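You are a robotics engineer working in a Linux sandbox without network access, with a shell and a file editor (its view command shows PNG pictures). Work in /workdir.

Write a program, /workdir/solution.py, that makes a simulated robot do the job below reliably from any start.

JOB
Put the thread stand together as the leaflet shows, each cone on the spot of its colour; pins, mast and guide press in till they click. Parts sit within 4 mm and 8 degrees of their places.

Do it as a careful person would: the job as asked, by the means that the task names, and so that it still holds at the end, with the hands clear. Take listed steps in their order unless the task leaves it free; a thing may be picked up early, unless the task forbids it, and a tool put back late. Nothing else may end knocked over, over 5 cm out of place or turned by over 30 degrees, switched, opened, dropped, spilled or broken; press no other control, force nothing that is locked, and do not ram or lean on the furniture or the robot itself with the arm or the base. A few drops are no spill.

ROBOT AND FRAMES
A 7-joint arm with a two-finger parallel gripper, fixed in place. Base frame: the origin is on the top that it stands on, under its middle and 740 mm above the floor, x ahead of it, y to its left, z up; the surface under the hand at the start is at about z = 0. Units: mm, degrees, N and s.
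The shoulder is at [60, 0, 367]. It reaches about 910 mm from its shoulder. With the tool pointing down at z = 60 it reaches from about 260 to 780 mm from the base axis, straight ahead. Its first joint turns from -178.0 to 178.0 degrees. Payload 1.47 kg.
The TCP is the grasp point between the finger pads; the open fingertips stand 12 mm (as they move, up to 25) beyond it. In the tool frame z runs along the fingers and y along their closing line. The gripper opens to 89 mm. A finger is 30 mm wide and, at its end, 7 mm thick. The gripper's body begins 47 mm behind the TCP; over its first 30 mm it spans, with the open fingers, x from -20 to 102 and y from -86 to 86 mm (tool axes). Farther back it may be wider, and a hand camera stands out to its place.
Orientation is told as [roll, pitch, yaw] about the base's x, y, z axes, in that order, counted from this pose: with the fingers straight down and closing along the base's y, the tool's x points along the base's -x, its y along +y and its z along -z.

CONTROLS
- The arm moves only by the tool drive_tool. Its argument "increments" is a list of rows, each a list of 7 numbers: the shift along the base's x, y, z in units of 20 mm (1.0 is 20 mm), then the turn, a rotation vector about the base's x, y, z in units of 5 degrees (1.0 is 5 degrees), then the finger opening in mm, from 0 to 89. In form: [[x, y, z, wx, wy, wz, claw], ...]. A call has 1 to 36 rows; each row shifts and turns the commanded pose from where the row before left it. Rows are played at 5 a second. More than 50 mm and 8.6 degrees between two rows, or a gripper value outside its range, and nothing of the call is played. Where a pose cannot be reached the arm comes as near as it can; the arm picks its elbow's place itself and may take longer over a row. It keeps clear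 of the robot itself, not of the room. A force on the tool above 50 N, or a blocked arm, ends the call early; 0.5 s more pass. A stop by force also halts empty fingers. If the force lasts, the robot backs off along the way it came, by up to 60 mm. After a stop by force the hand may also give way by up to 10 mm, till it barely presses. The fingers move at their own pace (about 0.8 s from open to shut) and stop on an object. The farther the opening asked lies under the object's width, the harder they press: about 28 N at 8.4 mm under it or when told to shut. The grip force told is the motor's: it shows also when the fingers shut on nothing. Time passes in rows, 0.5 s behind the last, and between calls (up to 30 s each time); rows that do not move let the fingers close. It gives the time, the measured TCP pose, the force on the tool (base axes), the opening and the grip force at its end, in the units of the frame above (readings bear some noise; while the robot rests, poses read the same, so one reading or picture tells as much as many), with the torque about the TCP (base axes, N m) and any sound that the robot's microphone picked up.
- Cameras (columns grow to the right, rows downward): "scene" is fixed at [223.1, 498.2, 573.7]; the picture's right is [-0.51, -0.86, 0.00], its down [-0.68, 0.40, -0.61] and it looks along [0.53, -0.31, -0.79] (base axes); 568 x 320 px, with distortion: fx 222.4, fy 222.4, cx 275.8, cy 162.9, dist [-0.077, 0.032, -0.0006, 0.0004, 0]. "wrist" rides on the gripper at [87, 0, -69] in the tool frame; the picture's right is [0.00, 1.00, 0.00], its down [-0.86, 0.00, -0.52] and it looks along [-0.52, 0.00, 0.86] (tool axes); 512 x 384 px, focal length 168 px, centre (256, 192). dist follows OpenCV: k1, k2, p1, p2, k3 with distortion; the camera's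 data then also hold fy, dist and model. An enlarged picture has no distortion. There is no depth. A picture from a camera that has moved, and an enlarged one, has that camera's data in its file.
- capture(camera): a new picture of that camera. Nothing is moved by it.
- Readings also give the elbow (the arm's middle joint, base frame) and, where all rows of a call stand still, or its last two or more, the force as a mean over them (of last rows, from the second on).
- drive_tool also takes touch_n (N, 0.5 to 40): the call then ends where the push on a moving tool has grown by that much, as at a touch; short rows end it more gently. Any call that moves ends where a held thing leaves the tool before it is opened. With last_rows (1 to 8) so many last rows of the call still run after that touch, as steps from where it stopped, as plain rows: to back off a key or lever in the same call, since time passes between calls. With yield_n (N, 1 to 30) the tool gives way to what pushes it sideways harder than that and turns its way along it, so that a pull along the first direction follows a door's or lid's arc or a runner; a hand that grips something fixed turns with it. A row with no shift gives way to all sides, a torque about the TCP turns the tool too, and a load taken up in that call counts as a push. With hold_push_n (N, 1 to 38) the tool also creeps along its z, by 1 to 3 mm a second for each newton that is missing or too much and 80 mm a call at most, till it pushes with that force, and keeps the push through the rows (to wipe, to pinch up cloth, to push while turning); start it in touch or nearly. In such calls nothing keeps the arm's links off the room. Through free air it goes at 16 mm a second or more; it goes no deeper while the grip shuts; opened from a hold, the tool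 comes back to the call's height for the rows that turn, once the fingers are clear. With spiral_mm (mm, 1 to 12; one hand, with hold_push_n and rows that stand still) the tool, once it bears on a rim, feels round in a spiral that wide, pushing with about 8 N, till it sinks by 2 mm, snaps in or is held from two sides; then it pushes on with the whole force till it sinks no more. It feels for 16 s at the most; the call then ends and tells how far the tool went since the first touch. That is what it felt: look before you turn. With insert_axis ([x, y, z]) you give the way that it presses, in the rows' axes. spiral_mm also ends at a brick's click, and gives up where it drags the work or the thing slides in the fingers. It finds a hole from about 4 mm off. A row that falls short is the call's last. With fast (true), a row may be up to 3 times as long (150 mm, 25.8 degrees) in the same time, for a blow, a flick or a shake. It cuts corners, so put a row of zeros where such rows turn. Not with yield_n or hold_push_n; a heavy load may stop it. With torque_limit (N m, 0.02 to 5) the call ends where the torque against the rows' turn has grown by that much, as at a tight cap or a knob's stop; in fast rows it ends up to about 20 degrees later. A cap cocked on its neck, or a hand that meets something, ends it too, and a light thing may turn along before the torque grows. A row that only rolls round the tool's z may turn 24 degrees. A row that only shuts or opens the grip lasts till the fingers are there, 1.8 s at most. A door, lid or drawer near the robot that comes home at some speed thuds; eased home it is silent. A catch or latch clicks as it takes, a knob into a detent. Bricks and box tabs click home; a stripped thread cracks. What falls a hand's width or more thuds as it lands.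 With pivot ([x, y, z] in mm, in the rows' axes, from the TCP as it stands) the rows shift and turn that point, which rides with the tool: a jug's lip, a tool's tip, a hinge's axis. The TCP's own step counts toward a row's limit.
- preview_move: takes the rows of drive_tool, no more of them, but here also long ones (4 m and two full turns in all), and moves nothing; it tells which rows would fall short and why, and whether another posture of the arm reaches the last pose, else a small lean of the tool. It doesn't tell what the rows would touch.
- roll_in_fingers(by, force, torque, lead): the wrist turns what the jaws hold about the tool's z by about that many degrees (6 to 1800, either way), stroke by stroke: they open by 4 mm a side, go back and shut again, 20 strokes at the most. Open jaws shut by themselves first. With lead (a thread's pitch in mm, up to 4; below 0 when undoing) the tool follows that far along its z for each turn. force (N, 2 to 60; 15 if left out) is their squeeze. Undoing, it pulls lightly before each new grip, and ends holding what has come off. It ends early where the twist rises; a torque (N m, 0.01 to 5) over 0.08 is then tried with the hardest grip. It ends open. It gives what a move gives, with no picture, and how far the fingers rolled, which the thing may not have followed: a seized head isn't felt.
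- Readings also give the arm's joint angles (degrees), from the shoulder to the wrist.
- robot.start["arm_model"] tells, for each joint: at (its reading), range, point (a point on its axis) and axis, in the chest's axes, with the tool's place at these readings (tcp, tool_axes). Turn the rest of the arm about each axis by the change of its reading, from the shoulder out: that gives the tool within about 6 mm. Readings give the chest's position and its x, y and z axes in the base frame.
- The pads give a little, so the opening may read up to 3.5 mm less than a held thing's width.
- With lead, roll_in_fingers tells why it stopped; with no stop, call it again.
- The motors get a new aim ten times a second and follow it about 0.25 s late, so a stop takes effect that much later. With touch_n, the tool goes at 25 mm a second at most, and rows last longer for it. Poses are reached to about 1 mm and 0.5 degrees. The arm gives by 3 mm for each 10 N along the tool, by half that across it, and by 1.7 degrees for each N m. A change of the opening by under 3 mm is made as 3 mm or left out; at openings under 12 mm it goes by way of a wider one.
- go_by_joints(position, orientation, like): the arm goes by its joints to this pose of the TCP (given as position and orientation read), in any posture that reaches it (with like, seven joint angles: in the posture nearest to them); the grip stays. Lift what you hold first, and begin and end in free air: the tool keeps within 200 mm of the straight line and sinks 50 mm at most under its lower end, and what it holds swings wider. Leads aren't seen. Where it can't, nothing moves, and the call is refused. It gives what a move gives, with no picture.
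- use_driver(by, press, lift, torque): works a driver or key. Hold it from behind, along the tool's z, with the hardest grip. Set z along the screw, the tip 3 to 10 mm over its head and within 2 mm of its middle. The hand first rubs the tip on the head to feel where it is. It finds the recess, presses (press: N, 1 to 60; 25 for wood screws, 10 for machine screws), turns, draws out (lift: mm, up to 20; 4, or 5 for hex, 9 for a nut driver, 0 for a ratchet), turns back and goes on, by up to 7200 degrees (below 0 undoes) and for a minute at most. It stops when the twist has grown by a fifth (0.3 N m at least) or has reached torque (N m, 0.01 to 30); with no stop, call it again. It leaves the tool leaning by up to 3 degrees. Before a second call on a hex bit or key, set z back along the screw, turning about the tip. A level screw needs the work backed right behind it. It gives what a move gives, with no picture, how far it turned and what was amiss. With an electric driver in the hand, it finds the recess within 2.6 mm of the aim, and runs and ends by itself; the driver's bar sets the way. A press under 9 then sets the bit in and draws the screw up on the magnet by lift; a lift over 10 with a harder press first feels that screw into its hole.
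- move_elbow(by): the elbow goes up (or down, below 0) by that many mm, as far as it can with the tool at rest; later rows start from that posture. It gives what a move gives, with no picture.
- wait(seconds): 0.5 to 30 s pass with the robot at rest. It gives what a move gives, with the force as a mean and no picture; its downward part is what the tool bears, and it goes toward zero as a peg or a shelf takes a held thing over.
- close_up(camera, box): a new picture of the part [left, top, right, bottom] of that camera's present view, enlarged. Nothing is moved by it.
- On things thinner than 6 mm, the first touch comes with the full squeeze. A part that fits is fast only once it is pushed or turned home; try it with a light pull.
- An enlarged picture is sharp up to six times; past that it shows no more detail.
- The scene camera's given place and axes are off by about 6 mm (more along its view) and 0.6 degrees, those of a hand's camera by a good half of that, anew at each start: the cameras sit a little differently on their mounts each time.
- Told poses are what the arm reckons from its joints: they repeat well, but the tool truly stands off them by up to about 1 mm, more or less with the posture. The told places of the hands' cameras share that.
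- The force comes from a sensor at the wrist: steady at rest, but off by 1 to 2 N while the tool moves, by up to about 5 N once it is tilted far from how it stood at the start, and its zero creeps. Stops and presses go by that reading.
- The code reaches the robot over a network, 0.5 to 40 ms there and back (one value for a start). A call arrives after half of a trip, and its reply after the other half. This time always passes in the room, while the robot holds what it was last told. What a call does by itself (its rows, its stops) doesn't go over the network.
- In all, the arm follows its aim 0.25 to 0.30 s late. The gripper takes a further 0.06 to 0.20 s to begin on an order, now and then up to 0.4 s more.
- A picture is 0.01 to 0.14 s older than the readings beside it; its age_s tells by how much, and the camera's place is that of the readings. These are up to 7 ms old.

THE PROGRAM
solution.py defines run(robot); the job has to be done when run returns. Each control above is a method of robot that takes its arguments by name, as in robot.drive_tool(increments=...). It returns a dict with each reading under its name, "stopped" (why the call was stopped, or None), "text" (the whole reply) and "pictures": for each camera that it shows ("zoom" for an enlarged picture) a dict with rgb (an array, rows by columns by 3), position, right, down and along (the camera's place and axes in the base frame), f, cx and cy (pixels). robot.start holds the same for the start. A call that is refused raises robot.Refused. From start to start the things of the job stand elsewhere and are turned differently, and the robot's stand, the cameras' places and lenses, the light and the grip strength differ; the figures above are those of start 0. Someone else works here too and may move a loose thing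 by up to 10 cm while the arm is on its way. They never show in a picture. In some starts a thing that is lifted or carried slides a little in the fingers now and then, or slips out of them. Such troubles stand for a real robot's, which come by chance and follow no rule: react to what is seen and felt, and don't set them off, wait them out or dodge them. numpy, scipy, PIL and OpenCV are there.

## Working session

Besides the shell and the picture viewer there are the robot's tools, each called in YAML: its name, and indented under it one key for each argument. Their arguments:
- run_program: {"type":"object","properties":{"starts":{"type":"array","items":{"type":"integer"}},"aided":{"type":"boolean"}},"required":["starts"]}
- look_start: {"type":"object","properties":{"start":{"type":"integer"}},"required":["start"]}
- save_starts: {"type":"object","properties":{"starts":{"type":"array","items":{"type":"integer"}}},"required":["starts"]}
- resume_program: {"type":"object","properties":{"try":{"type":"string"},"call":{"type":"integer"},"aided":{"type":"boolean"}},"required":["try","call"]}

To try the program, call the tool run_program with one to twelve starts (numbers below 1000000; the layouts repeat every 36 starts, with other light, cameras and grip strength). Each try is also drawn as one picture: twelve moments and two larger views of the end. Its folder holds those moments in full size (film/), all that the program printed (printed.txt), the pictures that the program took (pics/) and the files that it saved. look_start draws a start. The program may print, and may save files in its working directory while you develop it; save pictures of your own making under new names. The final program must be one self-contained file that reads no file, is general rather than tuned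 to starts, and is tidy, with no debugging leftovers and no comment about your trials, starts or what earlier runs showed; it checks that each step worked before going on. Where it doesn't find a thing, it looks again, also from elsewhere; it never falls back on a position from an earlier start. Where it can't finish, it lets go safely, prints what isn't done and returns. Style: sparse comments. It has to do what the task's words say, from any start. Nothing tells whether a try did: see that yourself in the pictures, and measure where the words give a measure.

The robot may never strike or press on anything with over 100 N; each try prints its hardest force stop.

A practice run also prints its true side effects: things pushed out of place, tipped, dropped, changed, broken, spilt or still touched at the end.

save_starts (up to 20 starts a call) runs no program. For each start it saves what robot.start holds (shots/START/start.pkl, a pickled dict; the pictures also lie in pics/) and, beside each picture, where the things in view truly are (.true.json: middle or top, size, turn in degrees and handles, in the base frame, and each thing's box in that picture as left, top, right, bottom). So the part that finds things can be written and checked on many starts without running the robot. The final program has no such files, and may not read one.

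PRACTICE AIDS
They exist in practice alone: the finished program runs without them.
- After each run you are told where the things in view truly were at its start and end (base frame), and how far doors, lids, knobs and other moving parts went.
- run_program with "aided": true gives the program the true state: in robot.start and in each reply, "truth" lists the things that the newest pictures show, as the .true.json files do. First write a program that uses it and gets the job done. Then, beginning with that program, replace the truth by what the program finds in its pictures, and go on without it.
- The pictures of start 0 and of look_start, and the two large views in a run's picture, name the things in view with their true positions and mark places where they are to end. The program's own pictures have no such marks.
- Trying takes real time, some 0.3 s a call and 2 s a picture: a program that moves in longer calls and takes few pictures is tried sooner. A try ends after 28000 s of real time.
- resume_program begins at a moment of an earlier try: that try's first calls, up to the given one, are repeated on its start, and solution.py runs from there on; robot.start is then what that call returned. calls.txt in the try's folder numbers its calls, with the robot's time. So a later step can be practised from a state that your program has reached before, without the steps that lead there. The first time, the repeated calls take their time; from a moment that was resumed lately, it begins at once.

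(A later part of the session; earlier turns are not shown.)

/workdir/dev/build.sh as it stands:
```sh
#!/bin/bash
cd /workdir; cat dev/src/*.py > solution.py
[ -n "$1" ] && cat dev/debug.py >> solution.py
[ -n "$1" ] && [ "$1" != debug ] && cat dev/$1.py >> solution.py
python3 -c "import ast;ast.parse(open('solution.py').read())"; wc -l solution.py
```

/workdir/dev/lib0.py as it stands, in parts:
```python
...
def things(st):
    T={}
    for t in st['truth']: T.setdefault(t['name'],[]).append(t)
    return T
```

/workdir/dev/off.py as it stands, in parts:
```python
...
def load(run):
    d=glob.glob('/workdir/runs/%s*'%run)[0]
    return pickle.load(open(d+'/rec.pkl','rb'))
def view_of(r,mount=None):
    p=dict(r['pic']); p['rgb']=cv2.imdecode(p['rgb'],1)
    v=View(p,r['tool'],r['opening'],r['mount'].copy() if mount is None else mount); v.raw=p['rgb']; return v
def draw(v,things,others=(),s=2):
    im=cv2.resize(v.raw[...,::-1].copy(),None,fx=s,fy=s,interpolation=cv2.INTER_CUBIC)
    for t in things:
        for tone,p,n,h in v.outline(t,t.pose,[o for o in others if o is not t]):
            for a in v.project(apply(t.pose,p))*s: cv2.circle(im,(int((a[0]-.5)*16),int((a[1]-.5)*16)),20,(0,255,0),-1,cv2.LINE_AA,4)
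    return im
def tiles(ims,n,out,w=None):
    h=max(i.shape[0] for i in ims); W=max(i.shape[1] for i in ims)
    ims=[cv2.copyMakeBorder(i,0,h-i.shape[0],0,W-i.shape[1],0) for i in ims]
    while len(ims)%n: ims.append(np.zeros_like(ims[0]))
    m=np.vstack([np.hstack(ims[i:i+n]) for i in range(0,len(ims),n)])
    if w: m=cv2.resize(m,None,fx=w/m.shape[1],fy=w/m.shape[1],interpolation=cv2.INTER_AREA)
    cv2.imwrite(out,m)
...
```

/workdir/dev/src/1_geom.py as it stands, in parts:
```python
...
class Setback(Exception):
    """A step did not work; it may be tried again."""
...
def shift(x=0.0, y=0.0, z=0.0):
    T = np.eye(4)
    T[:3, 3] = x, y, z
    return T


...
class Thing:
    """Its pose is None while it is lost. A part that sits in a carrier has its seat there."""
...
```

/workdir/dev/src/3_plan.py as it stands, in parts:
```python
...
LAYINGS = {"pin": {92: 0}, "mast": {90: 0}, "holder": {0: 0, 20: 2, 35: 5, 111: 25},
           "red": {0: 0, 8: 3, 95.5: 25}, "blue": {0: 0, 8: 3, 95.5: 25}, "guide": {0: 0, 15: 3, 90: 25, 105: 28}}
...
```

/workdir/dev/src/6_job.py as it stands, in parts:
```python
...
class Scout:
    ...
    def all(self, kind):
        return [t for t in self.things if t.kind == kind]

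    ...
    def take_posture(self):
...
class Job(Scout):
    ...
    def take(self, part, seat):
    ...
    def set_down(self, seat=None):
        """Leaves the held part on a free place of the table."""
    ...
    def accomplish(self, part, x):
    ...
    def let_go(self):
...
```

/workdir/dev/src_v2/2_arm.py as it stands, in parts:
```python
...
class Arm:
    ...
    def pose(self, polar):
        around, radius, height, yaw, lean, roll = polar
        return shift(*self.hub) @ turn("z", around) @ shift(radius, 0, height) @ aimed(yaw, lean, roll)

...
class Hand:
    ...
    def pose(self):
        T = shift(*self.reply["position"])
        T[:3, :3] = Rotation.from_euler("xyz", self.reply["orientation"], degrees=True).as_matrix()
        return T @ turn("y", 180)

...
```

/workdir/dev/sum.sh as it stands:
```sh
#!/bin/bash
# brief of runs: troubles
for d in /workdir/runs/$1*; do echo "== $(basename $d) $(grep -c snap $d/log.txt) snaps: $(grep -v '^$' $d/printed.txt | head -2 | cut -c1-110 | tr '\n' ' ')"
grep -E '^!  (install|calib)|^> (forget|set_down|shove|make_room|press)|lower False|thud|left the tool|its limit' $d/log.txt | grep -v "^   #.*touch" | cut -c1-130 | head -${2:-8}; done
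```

run_program:
  starts: [24,26,27,19,31,32]
  aided: true

```text
start 24: the program ran to its end; ended at 640 s after 628 calls; force stops 1, the hardest at 50 N; side effects: none; picture: runs/018_start24/film.png
truly, at the start (base frame, mm): thread stand base middle [49.0, -250.0, 11.0], turned 2.0 degrees; cone holder middle [266.0, 51.0, 23.0], turned -91.0 degrees; red thread cone middle [325.0, -438.0, 50.0], turned 73.0 degrees; cone holder middle [194.0, -64.0, 23.0], turned 1.0 degrees; blue thread cone middle [190.0, -362.0, 50.0], turned 66.0 degrees; spool pin middle [323.0, -30.0, 57.0], turned -91.0 degrees; spool pin middle [322.0, -90.0, 57.0], turned -91.0 degrees; stand mast middle [322.0, -150.0, 111.0], turned -91.0 degrees; thread guide middle [134.0, -500.0, 11.0], turned -106.0 degrees; leaflet middle [494.0, -233.0, 133.0], turned -95.0 degrees; parts board middle [322.0, -90.0, 11.0], turned -91.0 degrees
truly, at the end (base frame, mm): thread stand base middle [49.0, -250.0, 11.0], turned 2.0 degrees; cone holder middle [-14.0, -253.0, 44.0], turned 91.0 degrees; red thread cone middle [-14.0, -253.0, 76.0], turned -3.0 degrees; cone holder middle [114.0, -248.0, 44.0], turned -34.0 degrees; blue thread cone middle [113.0, -248.0, 76.0], turned 61.0 degrees; spool pin middle [-15.0, -253.0, 56.0], turned 149.0 degrees; stand mast middle [49.0, -250.0, 110.0], turned -178.0 degrees; thread guide middle [49.0, -250.0, 206.0], turned -178.0 degrees
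The thread stand is together.

start 26: the program ran to its end; ended at 634 s after 663 calls; force stops 0; side effects: none; picture: runs/018_start26/film.png
truly, at the start (base frame, mm): thread stand base middle [355.0, -233.0, 11.0], turned -165.0 degrees; cone holder middle [613.0, -102.0, 23.0], turned -60.0 degrees; red thread cone middle [528.0, -351.0, 50.0], turned -44.0 degrees; cone holder middle [471.0, -3.0, 23.0], turned -110.0 degrees; blue thread cone middle [746.0, -193.0, 50.0], turned 0.0 degrees; spool pin middle [296.0, 202.0, 57.0], turned -40.0 degrees; spool pin middle [342.0, 164.0, 57.0], turned -40.0 degrees; stand mast middle [388.0, 125.0, 111.0], turned -40.0 degrees; thread guide middle [591.0, -271.0, 11.0], turned 120.0 degrees; parts board middle [342.0, 164.0, 11.0], turned -40.0 degrees; leaflet middle [644.0, 93.0, 133.0], turned -44.0 degrees
truly, at the end (base frame, mm): thread stand base middle [355.0, -233.0, 11.0], turned -165.0 degrees; cone holder middle [293.0, -249.0, 44.0], turned -92.0 degrees; red thread cone middle [417.0, -217.0, 76.0], turned -37.0 degrees; cone holder middle [418.0, -217.0, 44.0], turned -120.0 degrees; blue thread cone middle [293.0, -250.0, 76.0], turned -19.0 degrees; spool pin middle [418.0, -217.0, 56.0], turned -106.0 degrees; stand mast middle [355.0, -233.0, 110.0], turned -165.0 degrees; thread guide middle [355.0, -233.0, 206.0], turned -165.0 degrees
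The thread stand is together.

start 27: the program ran to its end; ended at 619 s after 616 calls; force stops 0; side effects: none; picture: runs/018_start27/film.png
truly, at the start (base frame, mm): thread stand base middle [468.0, -147.0, 11.0], turned -79.0 degrees; cone holder middle [292.0, 208.0, 23.0], turned 36.0 degrees; red thread cone middle [414.0, -411.0, 50.0], turned -57.0 degrees; cone holder middle [287.0, -10.0, 23.0], turned 90.0 degrees; blue thread cone middle [317.0, -303.0, 50.0], turned -131.0 degrees; spool pin middle [306.0, 112.0, 57.0], turned -46.0 degrees; spool pin middle [348.0, 69.0, 57.0], turned -46.0 degrees; stand mast middle [390.0, 26.0, 111.0], turned -46.0 degrees; thread guide middle [655.0, -396.0, 11.0], turned 113.0 degrees; leaflet middle [593.0, 65.0, 133.0], turned -48.0 degrees; parts board middle [348.0, 69.0, 11.0], turned -46.0 degrees
truly, at the end (base frame, mm): thread stand base middle [468.0, -147.0, 11.0], turned -79.0 degrees; cone holder middle [457.0, -84.0, 44.0], turned -20.0 degrees; red thread cone middle [457.0, -85.0, 76.0], turned -56.0 degrees; cone holder middle [480.0, -210.0, 44.0], turned 47.0 degrees; blue thread cone middle [481.0, -210.0, 76.0], turned -109.0 degrees; spool pin middle [480.0, -210.0, 56.0], turned -86.0 degrees; stand mast middle [468.0, -147.0, 110.0], turned -79.0 degrees; thread guide middle [468.0, -147.0, 206.0], turned 101.0 degrees; leaflet middle [593.0, 65.0, 133.0], turned -48.0 degrees; parts board middle [348.0, 69.0, 11.0], turned -46.0 degrees
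The thread stand is together.

start 19: the program ran to its end; ended at 655 s after 656 calls; force stops 0; side effects: none; picture: runs/018_start19/film.png
truly, at the start (base frame, mm): thread stand base middle [345.0, 3.0, 11.0], turned 173.0 degrees; cone holder middle [272.0, 229.0, 23.0], turned 44.0 degrees; red thread cone middle [577.0, 44.0, 50.0], turned -100.0 degrees; cone holder middle [107.0, 344.0, 23.0], turned 30.0 degrees; blue thread cone middle [497.0, 134.0, 50.0], turned -77.0 degrees; spool pin middle [278.0, 373.0, 57.0], turned -46.0 degrees; spool pin middle [319.0, 330.0, 57.0], turned -46.0 degrees; stand mast middle [361.0, 287.0, 111.0], turned -46.0 degrees; thread guide middle [638.0, -150.0, 11.0], turned -45.0 degrees; leaflet middle [600.0, 275.0, 133.0], turned -45.0 degrees; parts board middle [319.0, 330.0, 11.0], turned -46.0 degrees
truly, at the end (base frame, mm): thread stand base middle [345.0, 3.0, 11.0], turned 173.0 degrees; cone holder middle [409.0, -5.0, 44.0], turned -1.0 degrees; red thread cone middle [410.0, -5.0, 76.0], turned -108.0 degrees; cone holder middle [282.0, 12.0, 44.0], turned -47.0 degrees; blue thread cone middle [282.0, 13.0, 76.0], turned -92.0 degrees; spool pin middle [409.0, -5.0, 57.0], turned -136.0 degrees; stand mast middle [345.0, 3.0, 110.0], turned -7.0 degrees; thread guide middle [345.0, 3.0, 206.0], turned -7.0 degrees; leaflet middle [600.0, 275.0, 133.0], turned -45.0 degrees
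The thread stand is together.

start 31: the program ran to its end; ended at 651 s after 636 calls; force stops 0; side effects: none; picture: runs/018_start31/film.png
truly, at the start (base frame, mm): thread stand base middle [335.0, 26.0, 11.0], turned -176.0 degrees; cone holder middle [201.0, 190.0, 23.0], turned -46.0 degrees; red thread cone middle [528.0, -34.0, 50.0], turned 13.0 degrees; cone holder middle [103.0, 284.0, 23.0], turned -131.0 degrees; blue thread cone middle [428.0, 218.0, 50.0], turned -43.0 degrees; spool pin middle [260.0, 384.0, 57.0], turned -44.0 degrees; spool pin middle [304.0, 342.0, 57.0], turned -44.0 degrees; stand mast middle [347.0, 301.0, 111.0], turned -44.0 degrees; thread guide middle [574.0, -175.0, 11.0], turned 90.0 degrees; leaflet middle [565.0, 310.0, 133.0], turned -45.0 degrees; parts board middle [304.0, 342.0, 11.0], turned -44.0 degrees
truly, at the end (base frame, mm): thread stand base middle [335.0, 26.0, 11.0], turned -176.0 degrees; cone holder middle [399.0, 30.0, 44.0], turned -76.0 degrees; red thread cone middle [400.0, 30.0, 76.0], turned 17.0 degrees; cone holder middle [271.0, 21.0, 44.0], turned -172.0 degrees; blue thread cone middle [272.0, 21.0, 76.0], turned -69.0 degrees; spool pin middle [399.0, 31.0, 56.0], turned -110.0 degrees; stand mast middle [335.0, 26.0, 110.0], turned 4.0 degrees; thread guide middle [335.0, 26.0, 206.0], turned -175.0 degrees; leaflet middle [565.0, 310.0, 133.0], turned -45.0 degrees
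The thread stand is together.

start 32: the program ran to its end; ended at 718 s after 733 calls; force stops 0; side effects: none; picture: runs/018_start32/film.png
truly, at the start (base frame, mm): thread stand base middle [397.0, 115.0, 11.0], turned 155.0 degrees; cone holder middle [217.0, 42.0, 23.0], turned -177.0 degrees; red thread cone middle [306.0, -131.0, 50.0], turned 38.0 degrees; cone holder middle [16.0, 337.0, 23.0], turned -35.0 degrees; blue thread cone middle [238.0, -201.0, 50.0], turned -55.0 degrees; spool pin middle [199.0, 368.0, 57.0], turned -46.0 degrees; spool pin middle [240.0, 325.0, 57.0], turned -46.0 degrees; stand mast middle [282.0, 281.0, 111.0], turned -46.0 degrees; thread guide middle [494.0, -168.0, 11.0], turned -47.0 degrees; leaflet middle [536.0, 267.0, 133.0], turned -46.0 degrees
truly, at the end (base frame, mm): thread stand base middle [397.0, 115.0, 11.0], turned 154.0 degrees; cone holder middle [454.0, 88.0, 44.0], turned -174.0 degrees; red thread cone middle [456.0, 88.0, 76.0], turned 61.0 degrees; cone holder middle [339.0, 143.0, 44.0], turned -91.0 degrees; blue thread cone middle [340.0, 142.0, 76.0], turned 117.0 degrees; spool pin middle [454.0, 87.0, 56.0], turned -126.0 degrees; stand mast middle [397.0, 115.0, 110.0], turned -26.0 degrees; thread guide middle [397.0, 115.0, 206.0], turned -26.0 degrees; leaflet middle [536.0, 267.0, 133.0], turned -46.0 degrees; parts board middle [240.0, 325.0, 11.0], turned -46.0 degrees
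The thread stand is together.
```

```bash
cd /workdir; cp -r dev/src dev/src_v3; dev/sum.sh 018; grep -n -B3 -A6 -E 'force on|above 50|stopped in.*force' runs/018_start24/log.txt | cut -c1-190 | head -40
```

```text
== 018_start19 4 snaps: The thread stand is together. 
> press guide call 617
== 018_start24 4 snaps: The thread stand is together. 
> press pin call 216
   #237 drive [-0.6, 0.5, -1.4] [112.6, -244.3, 127.4] F [-0.4, 0.6, 1.2] w 0.0 22.1 heard: snap stopped in row 1: the force on th
== 018_start26 4 snaps: The thread stand is together. 
> press mast call 291
== 018_start27 4 snaps: The thread stand is together. 
== 018_start31 4 snaps: The thread stand is together. 
!  install Lost holder
> forget holder call 365
== 018_start32 4 snaps: The thread stand is together. 
> forget holder call 171
!  install Setback something has been moved
> forget guide call 279
!  install Setback something has been moved
!  install Lost blue
> forget blue call 575
220-   #234 drive [-0.1, 0.6, -1.4] [112.8, -248.3, 131.7] F [0.3, 0.4, 16.0] w 0.0 22.6 
221-   #235 drive [0.0, 0.8, -1.4] [112.8, -248.5, 131.3] F [0.4, 0.2, 18.6] w 0.0 21.9 
222-   #236 drive [0.0, 0.9, -1.4] [113.7, -247.9, 130.6] F [0.9, 0.1, 20.8] w 0.0 22.7 
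223:   #237 drive [-0.6, 0.5, -1.4] [112.6, -244.3, 127.4] F [-0.4, 0.6, 1.2] w 0.0 22.1 heard: snap stopped in row 1: the force on the tool passed its limit at 50 N (the 
224-< push 9.199999999999989
225-   #238 drive 11 [112.7, -248.3, 167.7] F [0.0, 0.3, 0.1] w 0.0 22.4 
226-   #239 drive 2 [112.7, -248.3, 167.6] F [0.2, 0.1, 0.3] w 24.0 0.1 
227-> inspect pin call 239
228- fit v59 n1 base seen 1.00 at [48.8, -249.8, 21.2] tilt 0 moved [-0.1, -0.1, 0.0] [0.0, 0.0, 0.0] err [-0.2, 0.2, 10.2] tilt 0 dyaw 0.1
229- fit v60 n1 pin seen 0.60 at [112.7, -247.1, 56.1] tilt 1 moved [0.0, -0.2, -0.0] [-0.7, -0.1, 0.0] err [-0.3, -0.1, 0.1] tilt 1 dyaw 
```

```bash
cd /workdir; cat > dev/lay.py <<'E'


# ======== practice only: each part is first laid gently on its side, to exercise the picking-up of lying parts
_install, _plan, _done, _force = Job.install, Job.plan, set(), []
def _p(self, part, seat):
    if _force == ['lay']: seat = shift(3000, 0, 0)
    if _force == ['shove']: _force.clear(); return None
    return _plan(self, part, seat)
def _i(self, part, offset):
    if part not in _done and part.kind in TEST:
        keep = LAYINGS[part.kind]; pick = int(abs(self.base.pose[0, 3]) / 10) % 2
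        LAYINGS[part.kind] = {{'pin': 92, 'mast': 90, 'holder': 111, 'red': 95.5, 'guide': (90, 140)[pick]}[part.kind]: 0}
        _force[:] = ['lay']
        try:
            if self.hand.held is None: self.take(part, None)
            _done.add(part); self.set_down()
        finally: LAYINGS[part.kind] = keep; _force.clear()
        if part.kind == ('pin', 'mast')[pick]: _force[:] = ['shove']
        raise Setback('laid')
    return _install(self, part, offset)
TEST = ('pin', 'mast', 'holder', 'red', 'guide')
Job.install, Job.plan = _i, _p
def _run(self):
    self.take_posture()
    for kind, x in (('pin', 64), ('mast', 0), ('holder', 64), ('red', 64), ('guide', 0)):
        try: self.accomplish(self.all(kind)[0], x); print(kind, 'ok', end='; ')
        except Unfinished as e:
            print(kind, 'FAILED', e, end='; '); self.let_go()
            if self.all(kind)[0].pose is None: self.things.remove(self.all(kind)[0])
Job.run = _run
E
dev/build.sh lay
```

```text
1802 solution.py
```

run_program:
  starts: [1,2,5,12]
  aided: true

```text
start 1: the program ran to its end; ended at 4444 s after 3761 calls; force stops 0; side effects: none; picture: runs/019_start1/film.png
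truly, at the start (base frame, mm): thread stand base middle [513.0, -9.0, 11.0], turned -70.0 degrees; cone holder middle [254.0, 91.0, 23.0], turned 111.0 degrees; red thread cone middle [331.0, -158.0, 50.0], turned 37.0 degrees; cone holder middle [182.0, 298.0, 23.0], turned -1.0 degrees; blue thread cone middle [774.0, -109.0, 50.0], turned 56.0 degrees; spool pin middle [283.0, 201.0, 57.0], turned -40.0 degrees; spool pin middle [329.0, 162.0, 57.0], turned -40.0 degrees; stand mast middle [375.0, 124.0, 111.0], turned -40.0 degrees; thread guide middle [665.0, -242.0, 11.0], turned 117.0 degrees
truly, at the end (base frame, mm): thread stand base middle [513.0, -9.0, 11.0], turned -70.0 degrees; cone holder middle [493.0, 49.0, 44.0], turned 164.0 degrees; red thread cone middle [492.0, 51.0, 76.0], turned 68.0 degrees; cone holder middle [182.0, 298.0, 23.0], turned -1.0 degrees; blue thread cone middle [774.0, -109.0, 50.0], turned 56.0 degrees; spool pin middle [540.0, 3.0, 27.0], turned -104.0 degrees; spool pin middle [329.0, 162.0, 57.0], turned -40.0 degrees; stand mast middle [513.0, -9.0, 110.0], turned -70.0 degrees; thread guide middle [600.0, -276.0, 11.0], turned 137.0 degrees; leaflet middle [634.0, 171.0, 133.0], turned -45.0 degrees
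pin FAILED there is no free way; mast ok; holder ok; red ok; guide FAILED the thread guide is not where it should be;

start 2: the program ran to its end; ended at 1141 s after 957 calls; force stops 0; side effects: none; picture: runs/019_start2/film.png
truly, at the start (base frame, mm): thread stand base middle [360.0, -45.0, 11.0], turned 35.0 degrees; cone holder middle [187.0, 127.0, 23.0], turned 83.0 degrees; red thread cone middle [554.0, -187.0, 50.0], turned -115.0 degrees; cone holder middle [210.0, 276.0, 23.0], turned 31.0 degrees; blue thread cone middle [569.0, -307.0, 50.0], turned 97.0 degrees; spool pin middle [293.0, 224.0, 57.0], turned -49.0 degrees; spool pin middle [332.0, 178.0, 57.0], turned -49.0 degrees; stand mast middle [371.0, 133.0, 111.0], turned -49.0 degrees; thread guide middle [435.0, -223.0, 11.0], turned 117.0 degrees
truly, at the end (base frame, mm): thread stand base middle [360.0, -45.0, 11.0], turned 34.0 degrees; cone holder middle [187.0, 127.0, 23.0], turned 83.0 degrees; red thread cone middle [308.0, -81.0, 76.0], turned -160.0 degrees; cone holder middle [308.0, -82.0, 44.0], turned 39.0 degrees; blue thread cone middle [569.0, -307.0, 50.0], turned 97.0 degrees; spool pin middle [332.0, 178.0, 57.0], turned -49.0 degrees; stand mast middle [360.0, -45.0, 110.0], turned -146.0 degrees; thread guide middle [360.0, -45.0, 206.0], turned -145.0 degrees; leaflet middle [565.0, 169.0, 133.0], turned -45.0 degrees; parts board middle [332.0, 178.0, 11.0], turned -49.0 degrees
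pin ok; mast ok; holder ok; red ok; guide ok;

start 5: the program ran to its end; ended at 1575 s after 1269 calls; force stops 0; side effects: none; picture: runs/019_start5/film.png
truly, at the start (base frame, mm): thread stand base middle [459.0, 8.0, 11.0], turned -113.0 degrees; cone holder middle [246.0, 103.0, 23.0], turned 76.0 degrees; red thread cone middle [592.0, -133.0, 50.0], turned -84.0 degrees; cone holder middle [344.0, 136.0, 23.0], turned -136.0 degrees; blue thread cone middle [758.0, -27.0, 50.0], turned 15.0 degrees; spool pin middle [289.0, 316.0, 57.0], turned -45.0 degrees; spool pin middle [331.0, 273.0, 57.0], turned -45.0 degrees; stand mast middle [373.0, 231.0, 111.0], turned -45.0 degrees; thread guide middle [417.0, -216.0, 11.0], turned 108.0 degrees; leaflet middle [570.0, 285.0, 133.0], turned -44.0 degrees; parts board middle [331.0, 273.0, 11.0], turned -45.0 degrees
truly, at the end (base frame, mm): thread stand base middle [459.0, 8.0, 11.0], turned -113.0 degrees; cone holder middle [246.0, 103.0, 23.0], turned 76.0 degrees; red thread cone middle [484.0, 67.0, 76.0], turned -53.0 degrees; cone holder middle [484.0, 67.0, 44.0], turned 97.0 degrees; blue thread cone middle [758.0, -27.0, 50.0], turned 15.0 degrees; spool pin middle [331.0, 273.0, 57.0], turned -45.0 degrees; stand mast middle [373.0, 231.0, 111.0], turned -45.0 degrees; thread guide middle [417.0, -218.0, 11.0], turned 110.0 degrees
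pin ok; mast FAILED the mast cannot be found; holder ok; red ok; guide FAILED the thread guide is not where it should be;

start 12: the program ran to its end; ended at 1305 s after 1177 calls; force stops 0; side effects: none; picture: runs/019_start12/film.png
truly, at the start (base frame, mm): thread stand base middle [442.0, -23.0, 11.0], turned -47.0 degrees; cone holder middle [337.0, -104.0, 23.0], turned 75.0 degrees; red thread cone middle [682.0, -174.0, 50.0], turned -59.0 degrees; cone holder middle [264.0, 71.0, 23.0], turned -78.0 degrees; blue thread cone middle [581.0, 8.0, 50.0], turned 119.0 degrees; spool pin middle [301.0, 254.0, 57.0], turned -61.0 degrees; spool pin middle [330.0, 202.0, 57.0], turned -61.0 degrees; stand mast middle [360.0, 149.0, 111.0], turned -61.0 degrees; thread guide middle [380.0, -262.0, 11.0], turned -52.0 degrees; leaflet middle [635.0, 169.0, 133.0], turned -45.0 degrees; parts board middle [330.0, 202.0, 11.0], turned -61.0 degrees
truly, at the end (base frame, mm): thread stand base middle [442.0, -23.0, 11.0], turned -47.0 degrees; cone holder middle [337.0, -104.0, 23.0], turned 75.0 degrees; red thread cone middle [397.0, 24.0, 76.0], turned -44.0 degrees; cone holder middle [398.0, 23.0, 44.0], turned -134.0 degrees; blue thread cone middle [581.0, 8.0, 50.0], turned 119.0 degrees; spool pin middle [331.0, 202.0, 57.0], turned -61.0 degrees; stand mast middle [380.0, 161.0, 110.0], turned -61.0 degrees; thread guide middle [441.0, -24.0, 68.0], turned -47.0 degrees
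pin ok; mast FAILED the mast cannot be found; holder ok; red ok; guide FAILED the thread guide cannot be found;
```

```bash
cd /workdir; for s in 5 12; do echo "=== $s"; grep -n -E '^(>|!|<)|thud|left the' runs/019_start$s/log.txt | grep -v -E 'push|> plan|> lower' | cut -c1-110 | sed -n '/install mast\|take mast/,/take holder/p' | head -32; done
```

```text
=== 5
233:> take mast None call 231
236:< plan 105 180 70 21.8 True
245:!  take Lost mast
246:> forget mast call 245
247:> forget board call 245
248:> survey 340 380 90 call 245
258:> identify board call 269
262:> identify mast call 269
282:> examine mast call 269
308:> take mast None call 282
310:< plan 105 180 70 21.8 True
317:!  take Lost mast
318:> forget mast call 294
319:> survey 340 380 90 call 294
332:> identify mast call 318
352:> survey 340 380 90 call 318
368:> identify mast call 363
388:> survey 470 340 90 call 363
408:> identify mast call 424
428:> take holder None call 424
=== 12
290:> take mast None call 270
293:< plan 155 180 -90 16.9 True
300:!  take Lost mast
301:> forget mast call 281
302:> forget board call 281
303:> survey 340 380 90 call 281
316:> identify board call 306
319:> identify mast call 306
339:> examine mast call 306
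366:> take mast None call 320
368:< plan 155 180 -90 16.9 True
374:!  take Lost mast
375:> forget mast call 329
376:> survey 340 380 90 call 329
388:> identify mast call 353
408:> survey 340 380 90 call 353
424:> identify mast call 398
444:> examine mast call 398
472:> survey 470 340 90 call 413
492:> identify mast call 474
512:> examine mast call 474
540:> take holder None call 489
```

```bash
cd /workdir; export OMP_NUM_THREADS=1 OPENBLAS_NUM_THREADS=1; sed -n '236,245p;310,317p' runs/019_start5/log.txt | cut -c1-190;  sed -n '293,300p' runs/019_start12/log.txt | cut -c1-190; sed -n '332,336p' runs/019_start5/log.txt | cut -c1-170; cat > dev/shw.py <<'E'
exec(open('/workdir/dev/off.py').read())
# shw.py run:vid ... : recorded views with the start pose of their first fit
ims=[]
for a in sys.argv[1:]:
    run,ids=a.split(':'); rec=load(run)
    for i in map(int,ids.split(',')):
        v=view_of(rec[i]); c=rec[i]['calls']
        ims.append(draw(v,[Thing(c[0]['kind'],c[0]['pose'])] if c else [],[Thing(*o) for o in c[0]['others']] if c else (),1))
tiles(ims,min(4,len(ims)),'/workdir/dev/a.png',min(1600,520*len(ims)))
E
```

```text
< plan 105 180 70 21.8 True
   #235 drive 3 [543.3, 18.9, 174.1] F [-0.3, 0.4, -1.8] w 35.5 0.0 
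   #236 drive 14 [431.7, 171.3, 173.9] F [0.3, 0.2, -1.4] w 35.5 0.0 
   #237 go_by 0 [431.6, 171.4, 174.2] F [-0.4, 0.2, -1.5] w 35.5 0.1 
 aud v69 n1 holder seen 0.98 at [246.1, 103.3, 22.5] tilt 0 moved [-0.3, 1.3, 0.0] [0.0, 0.0, -0.0] err [0.1, 0.3, -0.5] tilt 0 dyaw 
   #240 drive [-0.8, 0.7, -30.1] [430.8, 172.4, 143.4] F [0.0, 0.2, -1.5] w 35.5 0.0 
 fit v70 n1 mast seen 0.39 at [373.3, 231.1, 110.5] tilt 0 moved [-0.1, 1.0, 0.0] [0.0, 0.0, -0.2] err [0.3, 0.1, -0.5] tilt 0 dyaw -0.6
   #243 drive 7 [409.4, 195.0, 133.0] F [0.6, 0.0, -1.6] w 35.5 0.0 
 aud v71 n1 mast seen 0.31 at [373.4, 230.8, 110.5] tilt 0 moved [0.2, -0.3, 0.0] [0.0, 0.0, -0.0] err [0.4, -0.2, -0.5] tilt 0 dyaw -0.6
!  take Lost mast
< plan 105 180 70 21.8 True
   #285 drive 35 [430.8, 172.3, 277.4] F [0.0, -0.3, -1.6] w 35.5 0.2 
   #286 go_by 0 [431.0, 172.5, 277.7] F [0.0, -0.2, -1.8] w 35.5 0.1 
   #289 drive 4 [431.0, 172.3, 142.9] F [-0.3, 0.3, -1.6] w 35.5 0.0 
 fit v88 n1 mast seen 0.38 at [373.3, 230.9, 110.2] tilt 0 moved [-0.3, 0.5, 0.0] [-0.0, -0.0, 0.1] err [0.3, -0.1, -0.8] tilt 0 dyaw -0.4
   #292 drive 7 [408.5, 194.6, 132.5] F [0.2, -0.3, -1.6] w 35.5 0.1 
 aud v89 n1 mast seen 0.33 at [373.5, 231.0, 110.2] tilt 0 moved [0.1, 0.1, 0.0] [0.0, 0.0, 0.0] err [0.5, -0.0, -0.8] tilt 0 dyaw -0.3
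!  take Lost mast
< plan 155 180 -90 16.9 True
   #274 drive 6 [447.5, -46.6, 284.3] F [0.0, 0.9, 0.9] w 35.7 0.0 
   #275 drive 26 [321.2, 219.2, 284.3] F [-0.4, 0.7, 0.6] w 35.7 0.1 
   #276 go_by 0 [321.2, 219.4, 284.0] F [-0.9, 1.0, 0.0] w 35.7 0.1 
 aud v84 n1 red seen 0.70 at [683.1, -176.2, 50.0] tilt 0 moved [1.3, 0.9, 0.0] [0.0, 0.0, 0.0] err [1.1, -2.2, 0.0] tilt 0 dyaw 
   #279 drive 4 [320.1, 218.8, 164.1] F [-0.8, 0.8, 0.5] w 35.7 0.1 
 fit v85 n1 mast seen 0.20 at [360.4, 148.2, 110.5] tilt 0 moved [-0.1, 0.5, 0.0] [0.0, 0.0, 1.0] err [0.4, -0.8, -0.5] tilt 0 dyaw 1.2
!  take Lost mast
> identify mast call 318
 fit v91 n4 mast seen 0.47 at [373.7, 230.5, 110.3] tilt 0 moved [0.2, 0.2, -0.2] [-0.0, -0.0, -0.4] err [0.7, -0.5, -0.7] tilt 0 dyaw -0.7
 fit v95 n3 mast seen 0.11 at [442.8, 38.6, 117.3] tilt 20 moved [5.0, 2.7, -0.7] [1.9, -3.4, 1.6] err [69.8, -192.4, 6.3] tilt 0 dyaw -18.7
 fit v95 n3 mast seen 0.14 at [443.3, 42.8, 121.4] tilt 23 moved [-1.8, -2.8, 5.3] [-3.7, 0.7, 0.4] err [70.3, -188.2, 10.4] tilt 0 dyaw 71.5
 fit v99 n1 mast seen 0.12 at [457.9, -17.7, 119.7] tilt 17 moved [-0.1, -6.6, -0.2] [-3.2, 1.1, 0.2] err [84.9, -248.7, 8.7] tilt 0 dyaw -48.0
```

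```bash
cd /workdir; for s in 1 5 12; do echo "=== $s"; grep -n -E '^(>|!|<)|thud|left the| (fit|aud) v[0-9]+ n1 guide' runs/019_start$s/log.txt | grep -v -E 'push|> plan|> lower|> survey' | sed -n '/take guide/,$p' | cut -c1-175 | head -26; done
```

```text
=== 1
3806:> take guide None call 3209
3809:> shove guide call 3210
3814: aud v623 n1 guide seen 0.88 at [665.1, -241.8, 11.0] tilt 0 moved [1.0, 2.7, 0.0] [0.0, 0.0, 0.3] err [0.1, 0.2, 0.0] tilt 0 dyaw -0.4
3821:!  take Lost guide
3822:> forget guide call 3221
3831:> identify guide call 3243
3841:> examine guide call 3243
3852:> take guide None call 3258
3855:> shove guide call 3259
3858: aud v639 n1 guide seen 0.71 at [625.8, -261.3, 10.9] tilt 0 moved [-1.0, 0.0, 0.0] [0.0, 0.0, -0.2] err [-0.2, 0.7, -0.1] tilt 0 dyaw 0.3
3864:!  take Lost guide
3865:> forget guide call 3268
3876:> identify guide call 3292
3886:> examine guide call 3292
3896:> take guide None call 3306
3899:> shove guide call 3307
3902: aud v655 n1 guide seen 0.89 at [599.6, -275.5, 10.9] tilt 0 moved [-1.2, -0.3, 0.0] [0.0, 0.0, -0.1] err [-0.4, 0.5, -0.1] tilt 0 dyaw 0.4
3909:!  take Lost guide
3910:> forget guide call 3317
3921:> identify guide call 3341
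3931:> examine guide call 3341
3941:> take guide None call 3355
3944:> shove guide call 3356
3947: aud v671 n1 guide seen 0.95 at [599.3, -275.7, 10.9] tilt 0 moved [-1.4, -0.5, 0.0] [0.0, 0.0, -0.2] err [-0.7, 0.3, -0.1] tilt 0 dyaw 0.4
3954:!  take Lost guide
3955:> forget guide call 3366
=== 5
758:> take guide None call 738
761:> shove guide call 739
766: aud v232 n1 guide seen 0.90 at [416.2, -216.8, 11.0] tilt 0 moved [-0.6, 0.2, 0.0] [0.0, 0.0, -0.1] err [-0.8, -0.8, 0.0] tilt 0 dyaw -0.1
773:!  take Lost guide
774:> forget guide call 751
784:> identify guide call 774
788:> examine guide call 774
798:> take guide None call 788
801:> shove guide call 789
804: aud v248 n1 guide seen 0.79 at [416.3, -217.1, 10.9] tilt 0 moved [-0.6, -0.3, 0.0] [0.0, 0.0, -0.0] err [-0.7, -1.1, -0.1] tilt 0 dyaw 0.0
811:!  take Lost guide
812:> forget guide call 799
821:> identify guide call 821
825:> examine guide call 821
835:> take guide None call 835
838:> shove guide call 836
841: aud v264 n1 guide seen 0.81 at [416.2, -216.8, 10.9] tilt 0 moved [-0.7, -0.1, 0.0] [0.0, 0.0, -0.3] err [-0.8, -0.8, -0.1] tilt 0 dyaw -0.2
848:!  take Lost guide
849:> forget guide call 846
858:> identify guide call 868
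862:> examine guide call 868
872:> take guide None call 882
875:> shove guide call 883
878: aud v280 n1 guide seen 0.80 at [416.1, -217.4, 10.9] tilt 0 moved [-0.7, -0.3, 0.0] [0.0, 0.0, -0.1] err [-0.9, -0.4, -0.1] tilt 0 dyaw 0.3
885:!  take Lost guide
886:> forget guide call 893
=== 12
897:> take guide None call 829
900:< plan 17.4 90 70 28.4 False
905: aud v266 n1 guide seen 0.81 at [378.4, -264.6, 11.0] tilt 0 moved [0.0, -0.0, 0.0] [0.0, 0.0, 0.2] err [-1.6, -2.6, 0.0] tilt 0 dyaw 0.6
907: fit v267 n1 guide seen 0.75 at [379.1, -263.6, 11.0] tilt 0 moved [0.8, 1.0, 0.0] [0.0, 0.0, 0.1] err [-0.9, -1.6, 0.0] tilt 0 dyaw 0.4
909: aud v268 n1 guide seen 0.74 at [379.4, -263.1, 11.0] tilt 0 moved [0.2, 0.4, 0.0] [0.0, 0.0, -0.2] err [-0.6, -1.1, 0.0] tilt 0 dyaw 0.3
916:> set_down call 850
921:> release call 857
924:> forget guide call 859
934:> identify guide call 882
940:> examine guide call 882
950:> install guide call 896
951:> take guide call 896
954:< plan 17.4 270 70 28.4 False
957: aud v285 n1 guide seen 0.90 at [410.3, -309.5, 13.5] tilt 93 moved [0.3, 0.8, 0.0] [-0.0, -0.0, -0.9] err [0.3, 0.5, 0.5] tilt 90 dyaw -0.9
958: fit v286 n1 guide seen 0.56 at [410.3, -311.0, 13.5] tilt 93 moved [0.4, -0.7, 0.0] [-0.0, -0.0, -1.7] err [0.3, -1.0, 0.5] tilt 90 dyaw -1.7
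960: aud v287 n1 guide seen 0.48 at [410.0, -310.5, 13.5] tilt 93 moved [-0.5, 0.5, 0.0] [0.0, 0.0, 1.2] err [0.0, -0.5, 0.5] tilt 90 dyaw -0.5
967:> set_down call 913
972:> release call 919
975:> forget guide call 921
976:!  install Setback the thread guide does not go on
990:> identify guide call 954
994:> examine guide call 954
1005:> install guide call 969
1006:> take guide call 969
1009:< plan 12 180 0 16.0 True
1013: aud v308 n1 guide seen 0.72 at [409.1, -309.8, 10.9] tilt 0 moved [-0.4, -0.2, 0.0] [0.0, 0.0, 0.3] err [0.1, -0.8, -0.1] tilt 0 dyaw 0.0
```

```bash
cd /workdir; sed -n '766,773p' runs/019_start5/log.txt | cut -c1-150; echo; sed -n '1009,1100p' runs/019_start12/log.txt | grep -v -E 'n[2-9] guide|drive \[' | cut -c1-165 | head -40
```

```text
 aud v232 n1 guide seen 0.90 at [416.2, -216.8, 11.0] tilt 0 moved [-0.6, 0.2, 0.0] [0.0, 0.0, -0.1] err [-0.8, -0.8, 0.0] tilt 0 dyaw -0.1
   #746 drive 4 [402.6, -124.3, 84.0] F [0.6, 0.5, 0.1] w 52.1 0.0 
   #747 drive 2 [402.0, -125.0, 83.9] F [0.6, 0.8, -0.5] w 0.0 21.0 
   #748 drive 14 [389.5, -128.6, 46.3] F [0.5, 1.3, -0.4] w 0.0 20.9 
   #749 drive 13 [409.6, -175.7, 46.8] F [0.3, 0.6, -0.8] w 0.0 21.5 
   #750 drive [-1.2, 2.7, -0.0] [408.4, -172.4, 46.5] F [0.2, 0.9, -0.5] w 0.0 21.0 
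   #751 drive 9 [420.9, -167.9, 84.3] F [0.5, 1.0, -0.8] w 0.0 21.0 
!  take Lost guide

< plan 12 180 0 16.0 True
   #973 drive 15 [409.0, -308.6, 91.6] F [0.0, 0.3, -0.1] w 51.9 0.1 
 aud v308 n1 base seen 1.00 at [442.2, -24.4, 21.2] tilt 0 moved [-0.3, 0.0, 0.0] [0.0, 0.0, -0.3] err [0.2, -1.4, 10.2] tilt 0 dyaw 0.0
 aud v308 n1 blue seen 0.83 at [580.9, 6.4, 50.0] tilt 0 moved [-0.5, 0.6, 0.0] [0.0, 0.0, 0.1] err [-0.1, -1.6, 0.0] tilt 0 dyaw 
 aud v308 n1 guide seen 0.72 at [409.1, -309.8, 10.9] tilt 0 moved [-0.4, -0.2, 0.0] [0.0, 0.0, 0.3] err [0.1, -0.8, -0.1] tilt 0 dyaw 0.0
 fit v309 n1 guide seen 0.92 at [409.1, -309.6, 10.9] tilt 0 moved [-0.3, 0.1, 0.0] [0.0, 0.0, 0.3] err [0.1, -0.6, -0.1] tilt 0 dyaw -0.0
   #978 drive 7 [409.2, -309.0, 60.7] F [-0.1, 0.3, 0.2] w 51.9 0.1 
 aud v310 n1 guide seen 0.91 at [409.0, -309.4, 10.9] tilt 0 moved [-0.1, 0.2, 0.0] [0.0, 0.0, -0.0] err [-0.0, -0.4, -0.1] tilt 0 dyaw -0.0
   #981 drive 7 [408.8, -310.9, 28.0] F [-0.1, 0.2, 0.0] w 51.9 0.1 
   #984 drive 2 [408.9, -309.6, 27.8] F [0.1, 0.2, 0.2] w 26.1 28.1 
   #985 drive 4 [408.7, -309.6, 48.0] F [0.1, 0.3, -0.3] w 26.1 27.1 
   #987 drive 7 [408.8, -308.8, 280.0] F [-0.3, 0.4, -0.1] w 26.1 27.6 
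   #988 drive 9 [442.2, -25.0, 279.4] F [0.1, 0.2, -0.5] w 26.1 28.0 
 aud v311 n1 base seen 1.00 at [442.2, -23.7, 21.2] tilt 0 moved [-0.2, 0.7, 0.0] [0.0, 0.0, 0.0] err [0.2, -0.7, 10.2] tilt 0 dyaw 0.4
 aud v311 n1 blue seen 0.95 at [581.3, 7.9, 50.0] tilt 0 moved [-0.1, 2.0, 0.0] [0.0, 0.0, -0.0] err [0.3, -0.1, 0.0] tilt 0 dyaw 
 aud v311 n1 holder seen 1.00 at [336.7, -104.1, 22.5] tilt 0 moved [0.5, 1.1, 0.0] [0.0, 0.0, 0.0] err [-0.3, -0.1, -0.5] tilt 0 dyaw 
> put call 990
 fit v312 n1 base seen 1.00 at [442.1, -23.5, 21.2] tilt 0 moved [-0.4, 0.9, 0.0] [0.0, 0.0, 0.0] err [0.1, -0.5, 10.2] tilt 0 dyaw 0.3
 fit v313 n1 guide seen 0.73 at [442.4, -25.3, 263.6] tilt 1 moved [0.1, -0.2, 1.2] [-0.4, -0.4, -0.2] err [0.4, -0.3, 0.6] tilt 1 dyaw -0.2
 fit v313 n1 guide seen 0.72 at [442.4, -25.3, 263.6] tilt 1 moved [0.0, -0.1, 16.2] [-0.4, -0.3, -0.2] err [0.4, -0.3, 0.6] tilt 1 dyaw -0.2
 fit v313 n1 guide seen 0.28 at [442.1, -25.0, 253.4] tilt 0 moved [-0.3, 0.3, 21.0] [0.3, 0.3, 0.0] err [0.1, 0.0, -9.6] tilt 1 dyaw 0.0
   #995 drive 9 [442.7, -23.8, 246.8] F [0.1, 0.4, -0.1] w 26.1 27.8 
 fit v314 n1 base seen 1.00 at [441.9, -23.7, 21.2] tilt 0 moved [-0.2, -0.2, 0.0] [0.0, 0.0, -0.0] err [-0.1, -0.7, 10.2] tilt 0 dyaw 0.3
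 fit v315 n1 guide seen 0.71 at [442.3, -24.0, 230.9] tilt 0 moved [-0.2, -0.3, 0.9] [-0.3, -0.3, -0.2] err [0.3, 0.0, 0.9] tilt 1 dyaw 0.3
 fit v315 n1 guide seen 0.73 at [442.3, -24.0, 230.9] tilt 0 moved [-0.1, -0.4, 15.9] [-0.3, -0.2, -0.2] err [0.3, 0.0, 0.9] tilt 1 dyaw 0.3
 fit v315 n1 guide seen 0.37 at [442.1, -23.5, 221.4] tilt 1 moved [-0.4, 0.2, 21.4] [0.5, 0.6, -0.2] err [0.1, 0.5, -8.6] tilt 1 dyaw 0.3
> lower guide 195.2 call 1001
> push 11.051565637965382 9 call 1001
< push 13.200000000000017
> push 12.351825012882244 25 call 1011
< push 13.300000000000011
< lower True
< put True
> release call 1022
   #1023 drive 2 [442.4, -23.8, 216.7] F [0.1, 0.4, 0.1] w 42.3 0.0 
   #1024 drive 14 [442.5, -23.8, 281.9] F [-0.1, 0.3, -0.3] w 42.3 0.1 
> press guide call 1024
   #1027 go_by 0 [441.6, -23.6, 280.5] F [0.1, 0.5, 0.1] w 42.3 0.1 
 aud v316 n1 base seen 0.98 at [442.1, -23.9, 21.2] tilt 0 moved [0.2, -0.1, 0.0] [0.0, 0.0, -0.0] err [0.1, -0.9, 10.2] tilt 0 dyaw 0.3
 aud v316 n1 blue seen 1.00 at [581.4, 7.8, 50.0] tilt 0 moved [-0.0, 1.9, 0.0] [0.0, 0.0, -0.0] err [0.4, -0.2, 0.0] tilt 0 dyaw 
```

```bash
cd /workdir; grep -n -E '^(>|!|<)|thud|left the| (fit|aud) v[0-9]+ n1 pin' runs/019_start1/log.txt | grep -v -E 'push|> plan|> lower|> survey|> release|> identify|> examine|> install|> take|> forget' | sed -n '/< plan/,$p' | cut -c1-165 | head -50
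```

```text
66:< plan 60 310 90 20.8 True
71: fit v40 n1 pin seen 0.76 at [283.5, 200.9, 56.5] tilt 0 moved [-0.5, 0.9, 0.0] [0.0, 0.0, 0.0] err [0.5, -0.1, -0.5] tilt 0 dyaw 
73: fit v41 n1 pin seen 0.60 at [283.7, 199.8, 56.5] tilt 0 moved [0.2, -1.1, 0.0] [0.0, 0.0, 0.0] err [0.7, -1.2, -0.5] tilt 0 dyaw 
80:> set_down call 106
145: fit v56 n1 pin seen 0.25 at [509.9, -241.8, 67.4] tilt 24 moved [2.4, 3.8, 1.5] [4.0, 2.1, -1.0] err [41.9, -19.8, 61.4] tilt 91 dyaw 
146: fit v56 n1 pin seen 0.18 at [507.3, -244.1, 64.5] tilt 158 moved [2.8, -2.5, -3.2] [0.8, 2.0, 0.0] err [39.3, -22.1, 58.5] tilt 91 dyaw 
151:< plan 60 0 80 23.4 True
155: fit v59 n1 pin seen 0.50 at [470.9, -222.1, 6.9] tilt 92 moved [1.2, -0.4, 0.0] [-0.0, 0.0, -0.3] err [2.9, -0.1, 0.9] tilt 91 dyaw 
157: aud v60 n1 pin seen 0.60 at [473.1, -223.3, 6.9] tilt 92 moved [2.1, -1.2, 0.0] [-0.0, -0.0, 0.0] err [5.1, -1.3, 0.9] tilt 91 dyaw 
165:> put call 173
167: fit v63 n1 pin seen 0.40 at [491.8, 53.0, 105.8] tilt 1 moved [-0.8, 1.4, -2.7] [1.3, 0.6, -0.0] err [0.8, 0.0, 1.8] tilt 1 dyaw 
168: fit v63 n1 pin seen 0.39 at [491.7, 53.3, 100.9] tilt 1 moved [-0.6, 1.2, 7.3] [0.7, 0.3, -0.0] err [0.7, 0.3, -3.1] tilt 1 dyaw 
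169: fit v63 n1 pin seen 0.48 at [493.7, 49.6, 73.9] tilt 4 moved [3.0, -5.9, -4.6] [-3.4, -1.8, 0.0] err [2.7, -3.4, -30.1] tilt 1 dyaw 
172: fit v65 n1 pin seen 0.43 at [491.5, 51.7, 77.3] tilt 0 moved [-0.9, 1.7, -2.3] [1.5, 0.8, 0.0] err [0.5, -0.3, 1.3] tilt 1 dyaw 
173: fit v65 n1 pin seen 0.58 at [492.5, 49.8, 71.4] tilt 4 moved [1.6, -3.1, 7.0] [-2.4, -1.2, -0.0] err [1.5, -2.2, -4.6] tilt 1 dyaw 
174: fit v65 n1 pin seen 0.35 at [492.3, 50.4, 47.0] tilt 2 moved [0.1, -0.2, -2.5] [-0.0, -0.0, 0.0] err [1.3, -1.6, -29.0] tilt 1 dyaw 
237:< lower True
238:< put True
242:> press pin call 243
243:!  press NoWay there is no free way
244:!  install NoWay there is no free way
246:> press pin call 243
247:!  press NoWay there is no free way
248:!  install NoWay there is no free way
250:> press pin call 243
251:!  press NoWay there is no free way
252:!  install NoWay there is no free way
254:> press pin call 243
255:!  press NoWay there is no free way
256:!  install NoWay there is no free way
258:> press pin call 243
259:!  press NoWay there is no free way
260:!  install NoWay there is no free way
262:> press pin call 243
263:!  press NoWay there is no free way
264:!  install NoWay there is no free way
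266:> press pin call 243
267:!  press NoWay there is no free way
268:!  install NoWay there is no free way
270:> press pin call 243
271:!  press NoWay there is no free way
272:!  install NoWay there is no free way
274:> press pin call 243
275:!  press NoWay there is no free way
276:!  install NoWay there is no free way
278:> press pin call 243
279:!  press NoWay there is no free way
280:!  install NoWay there is no free way
282:> press pin call 243
283:!  press NoWay there is no free way
```

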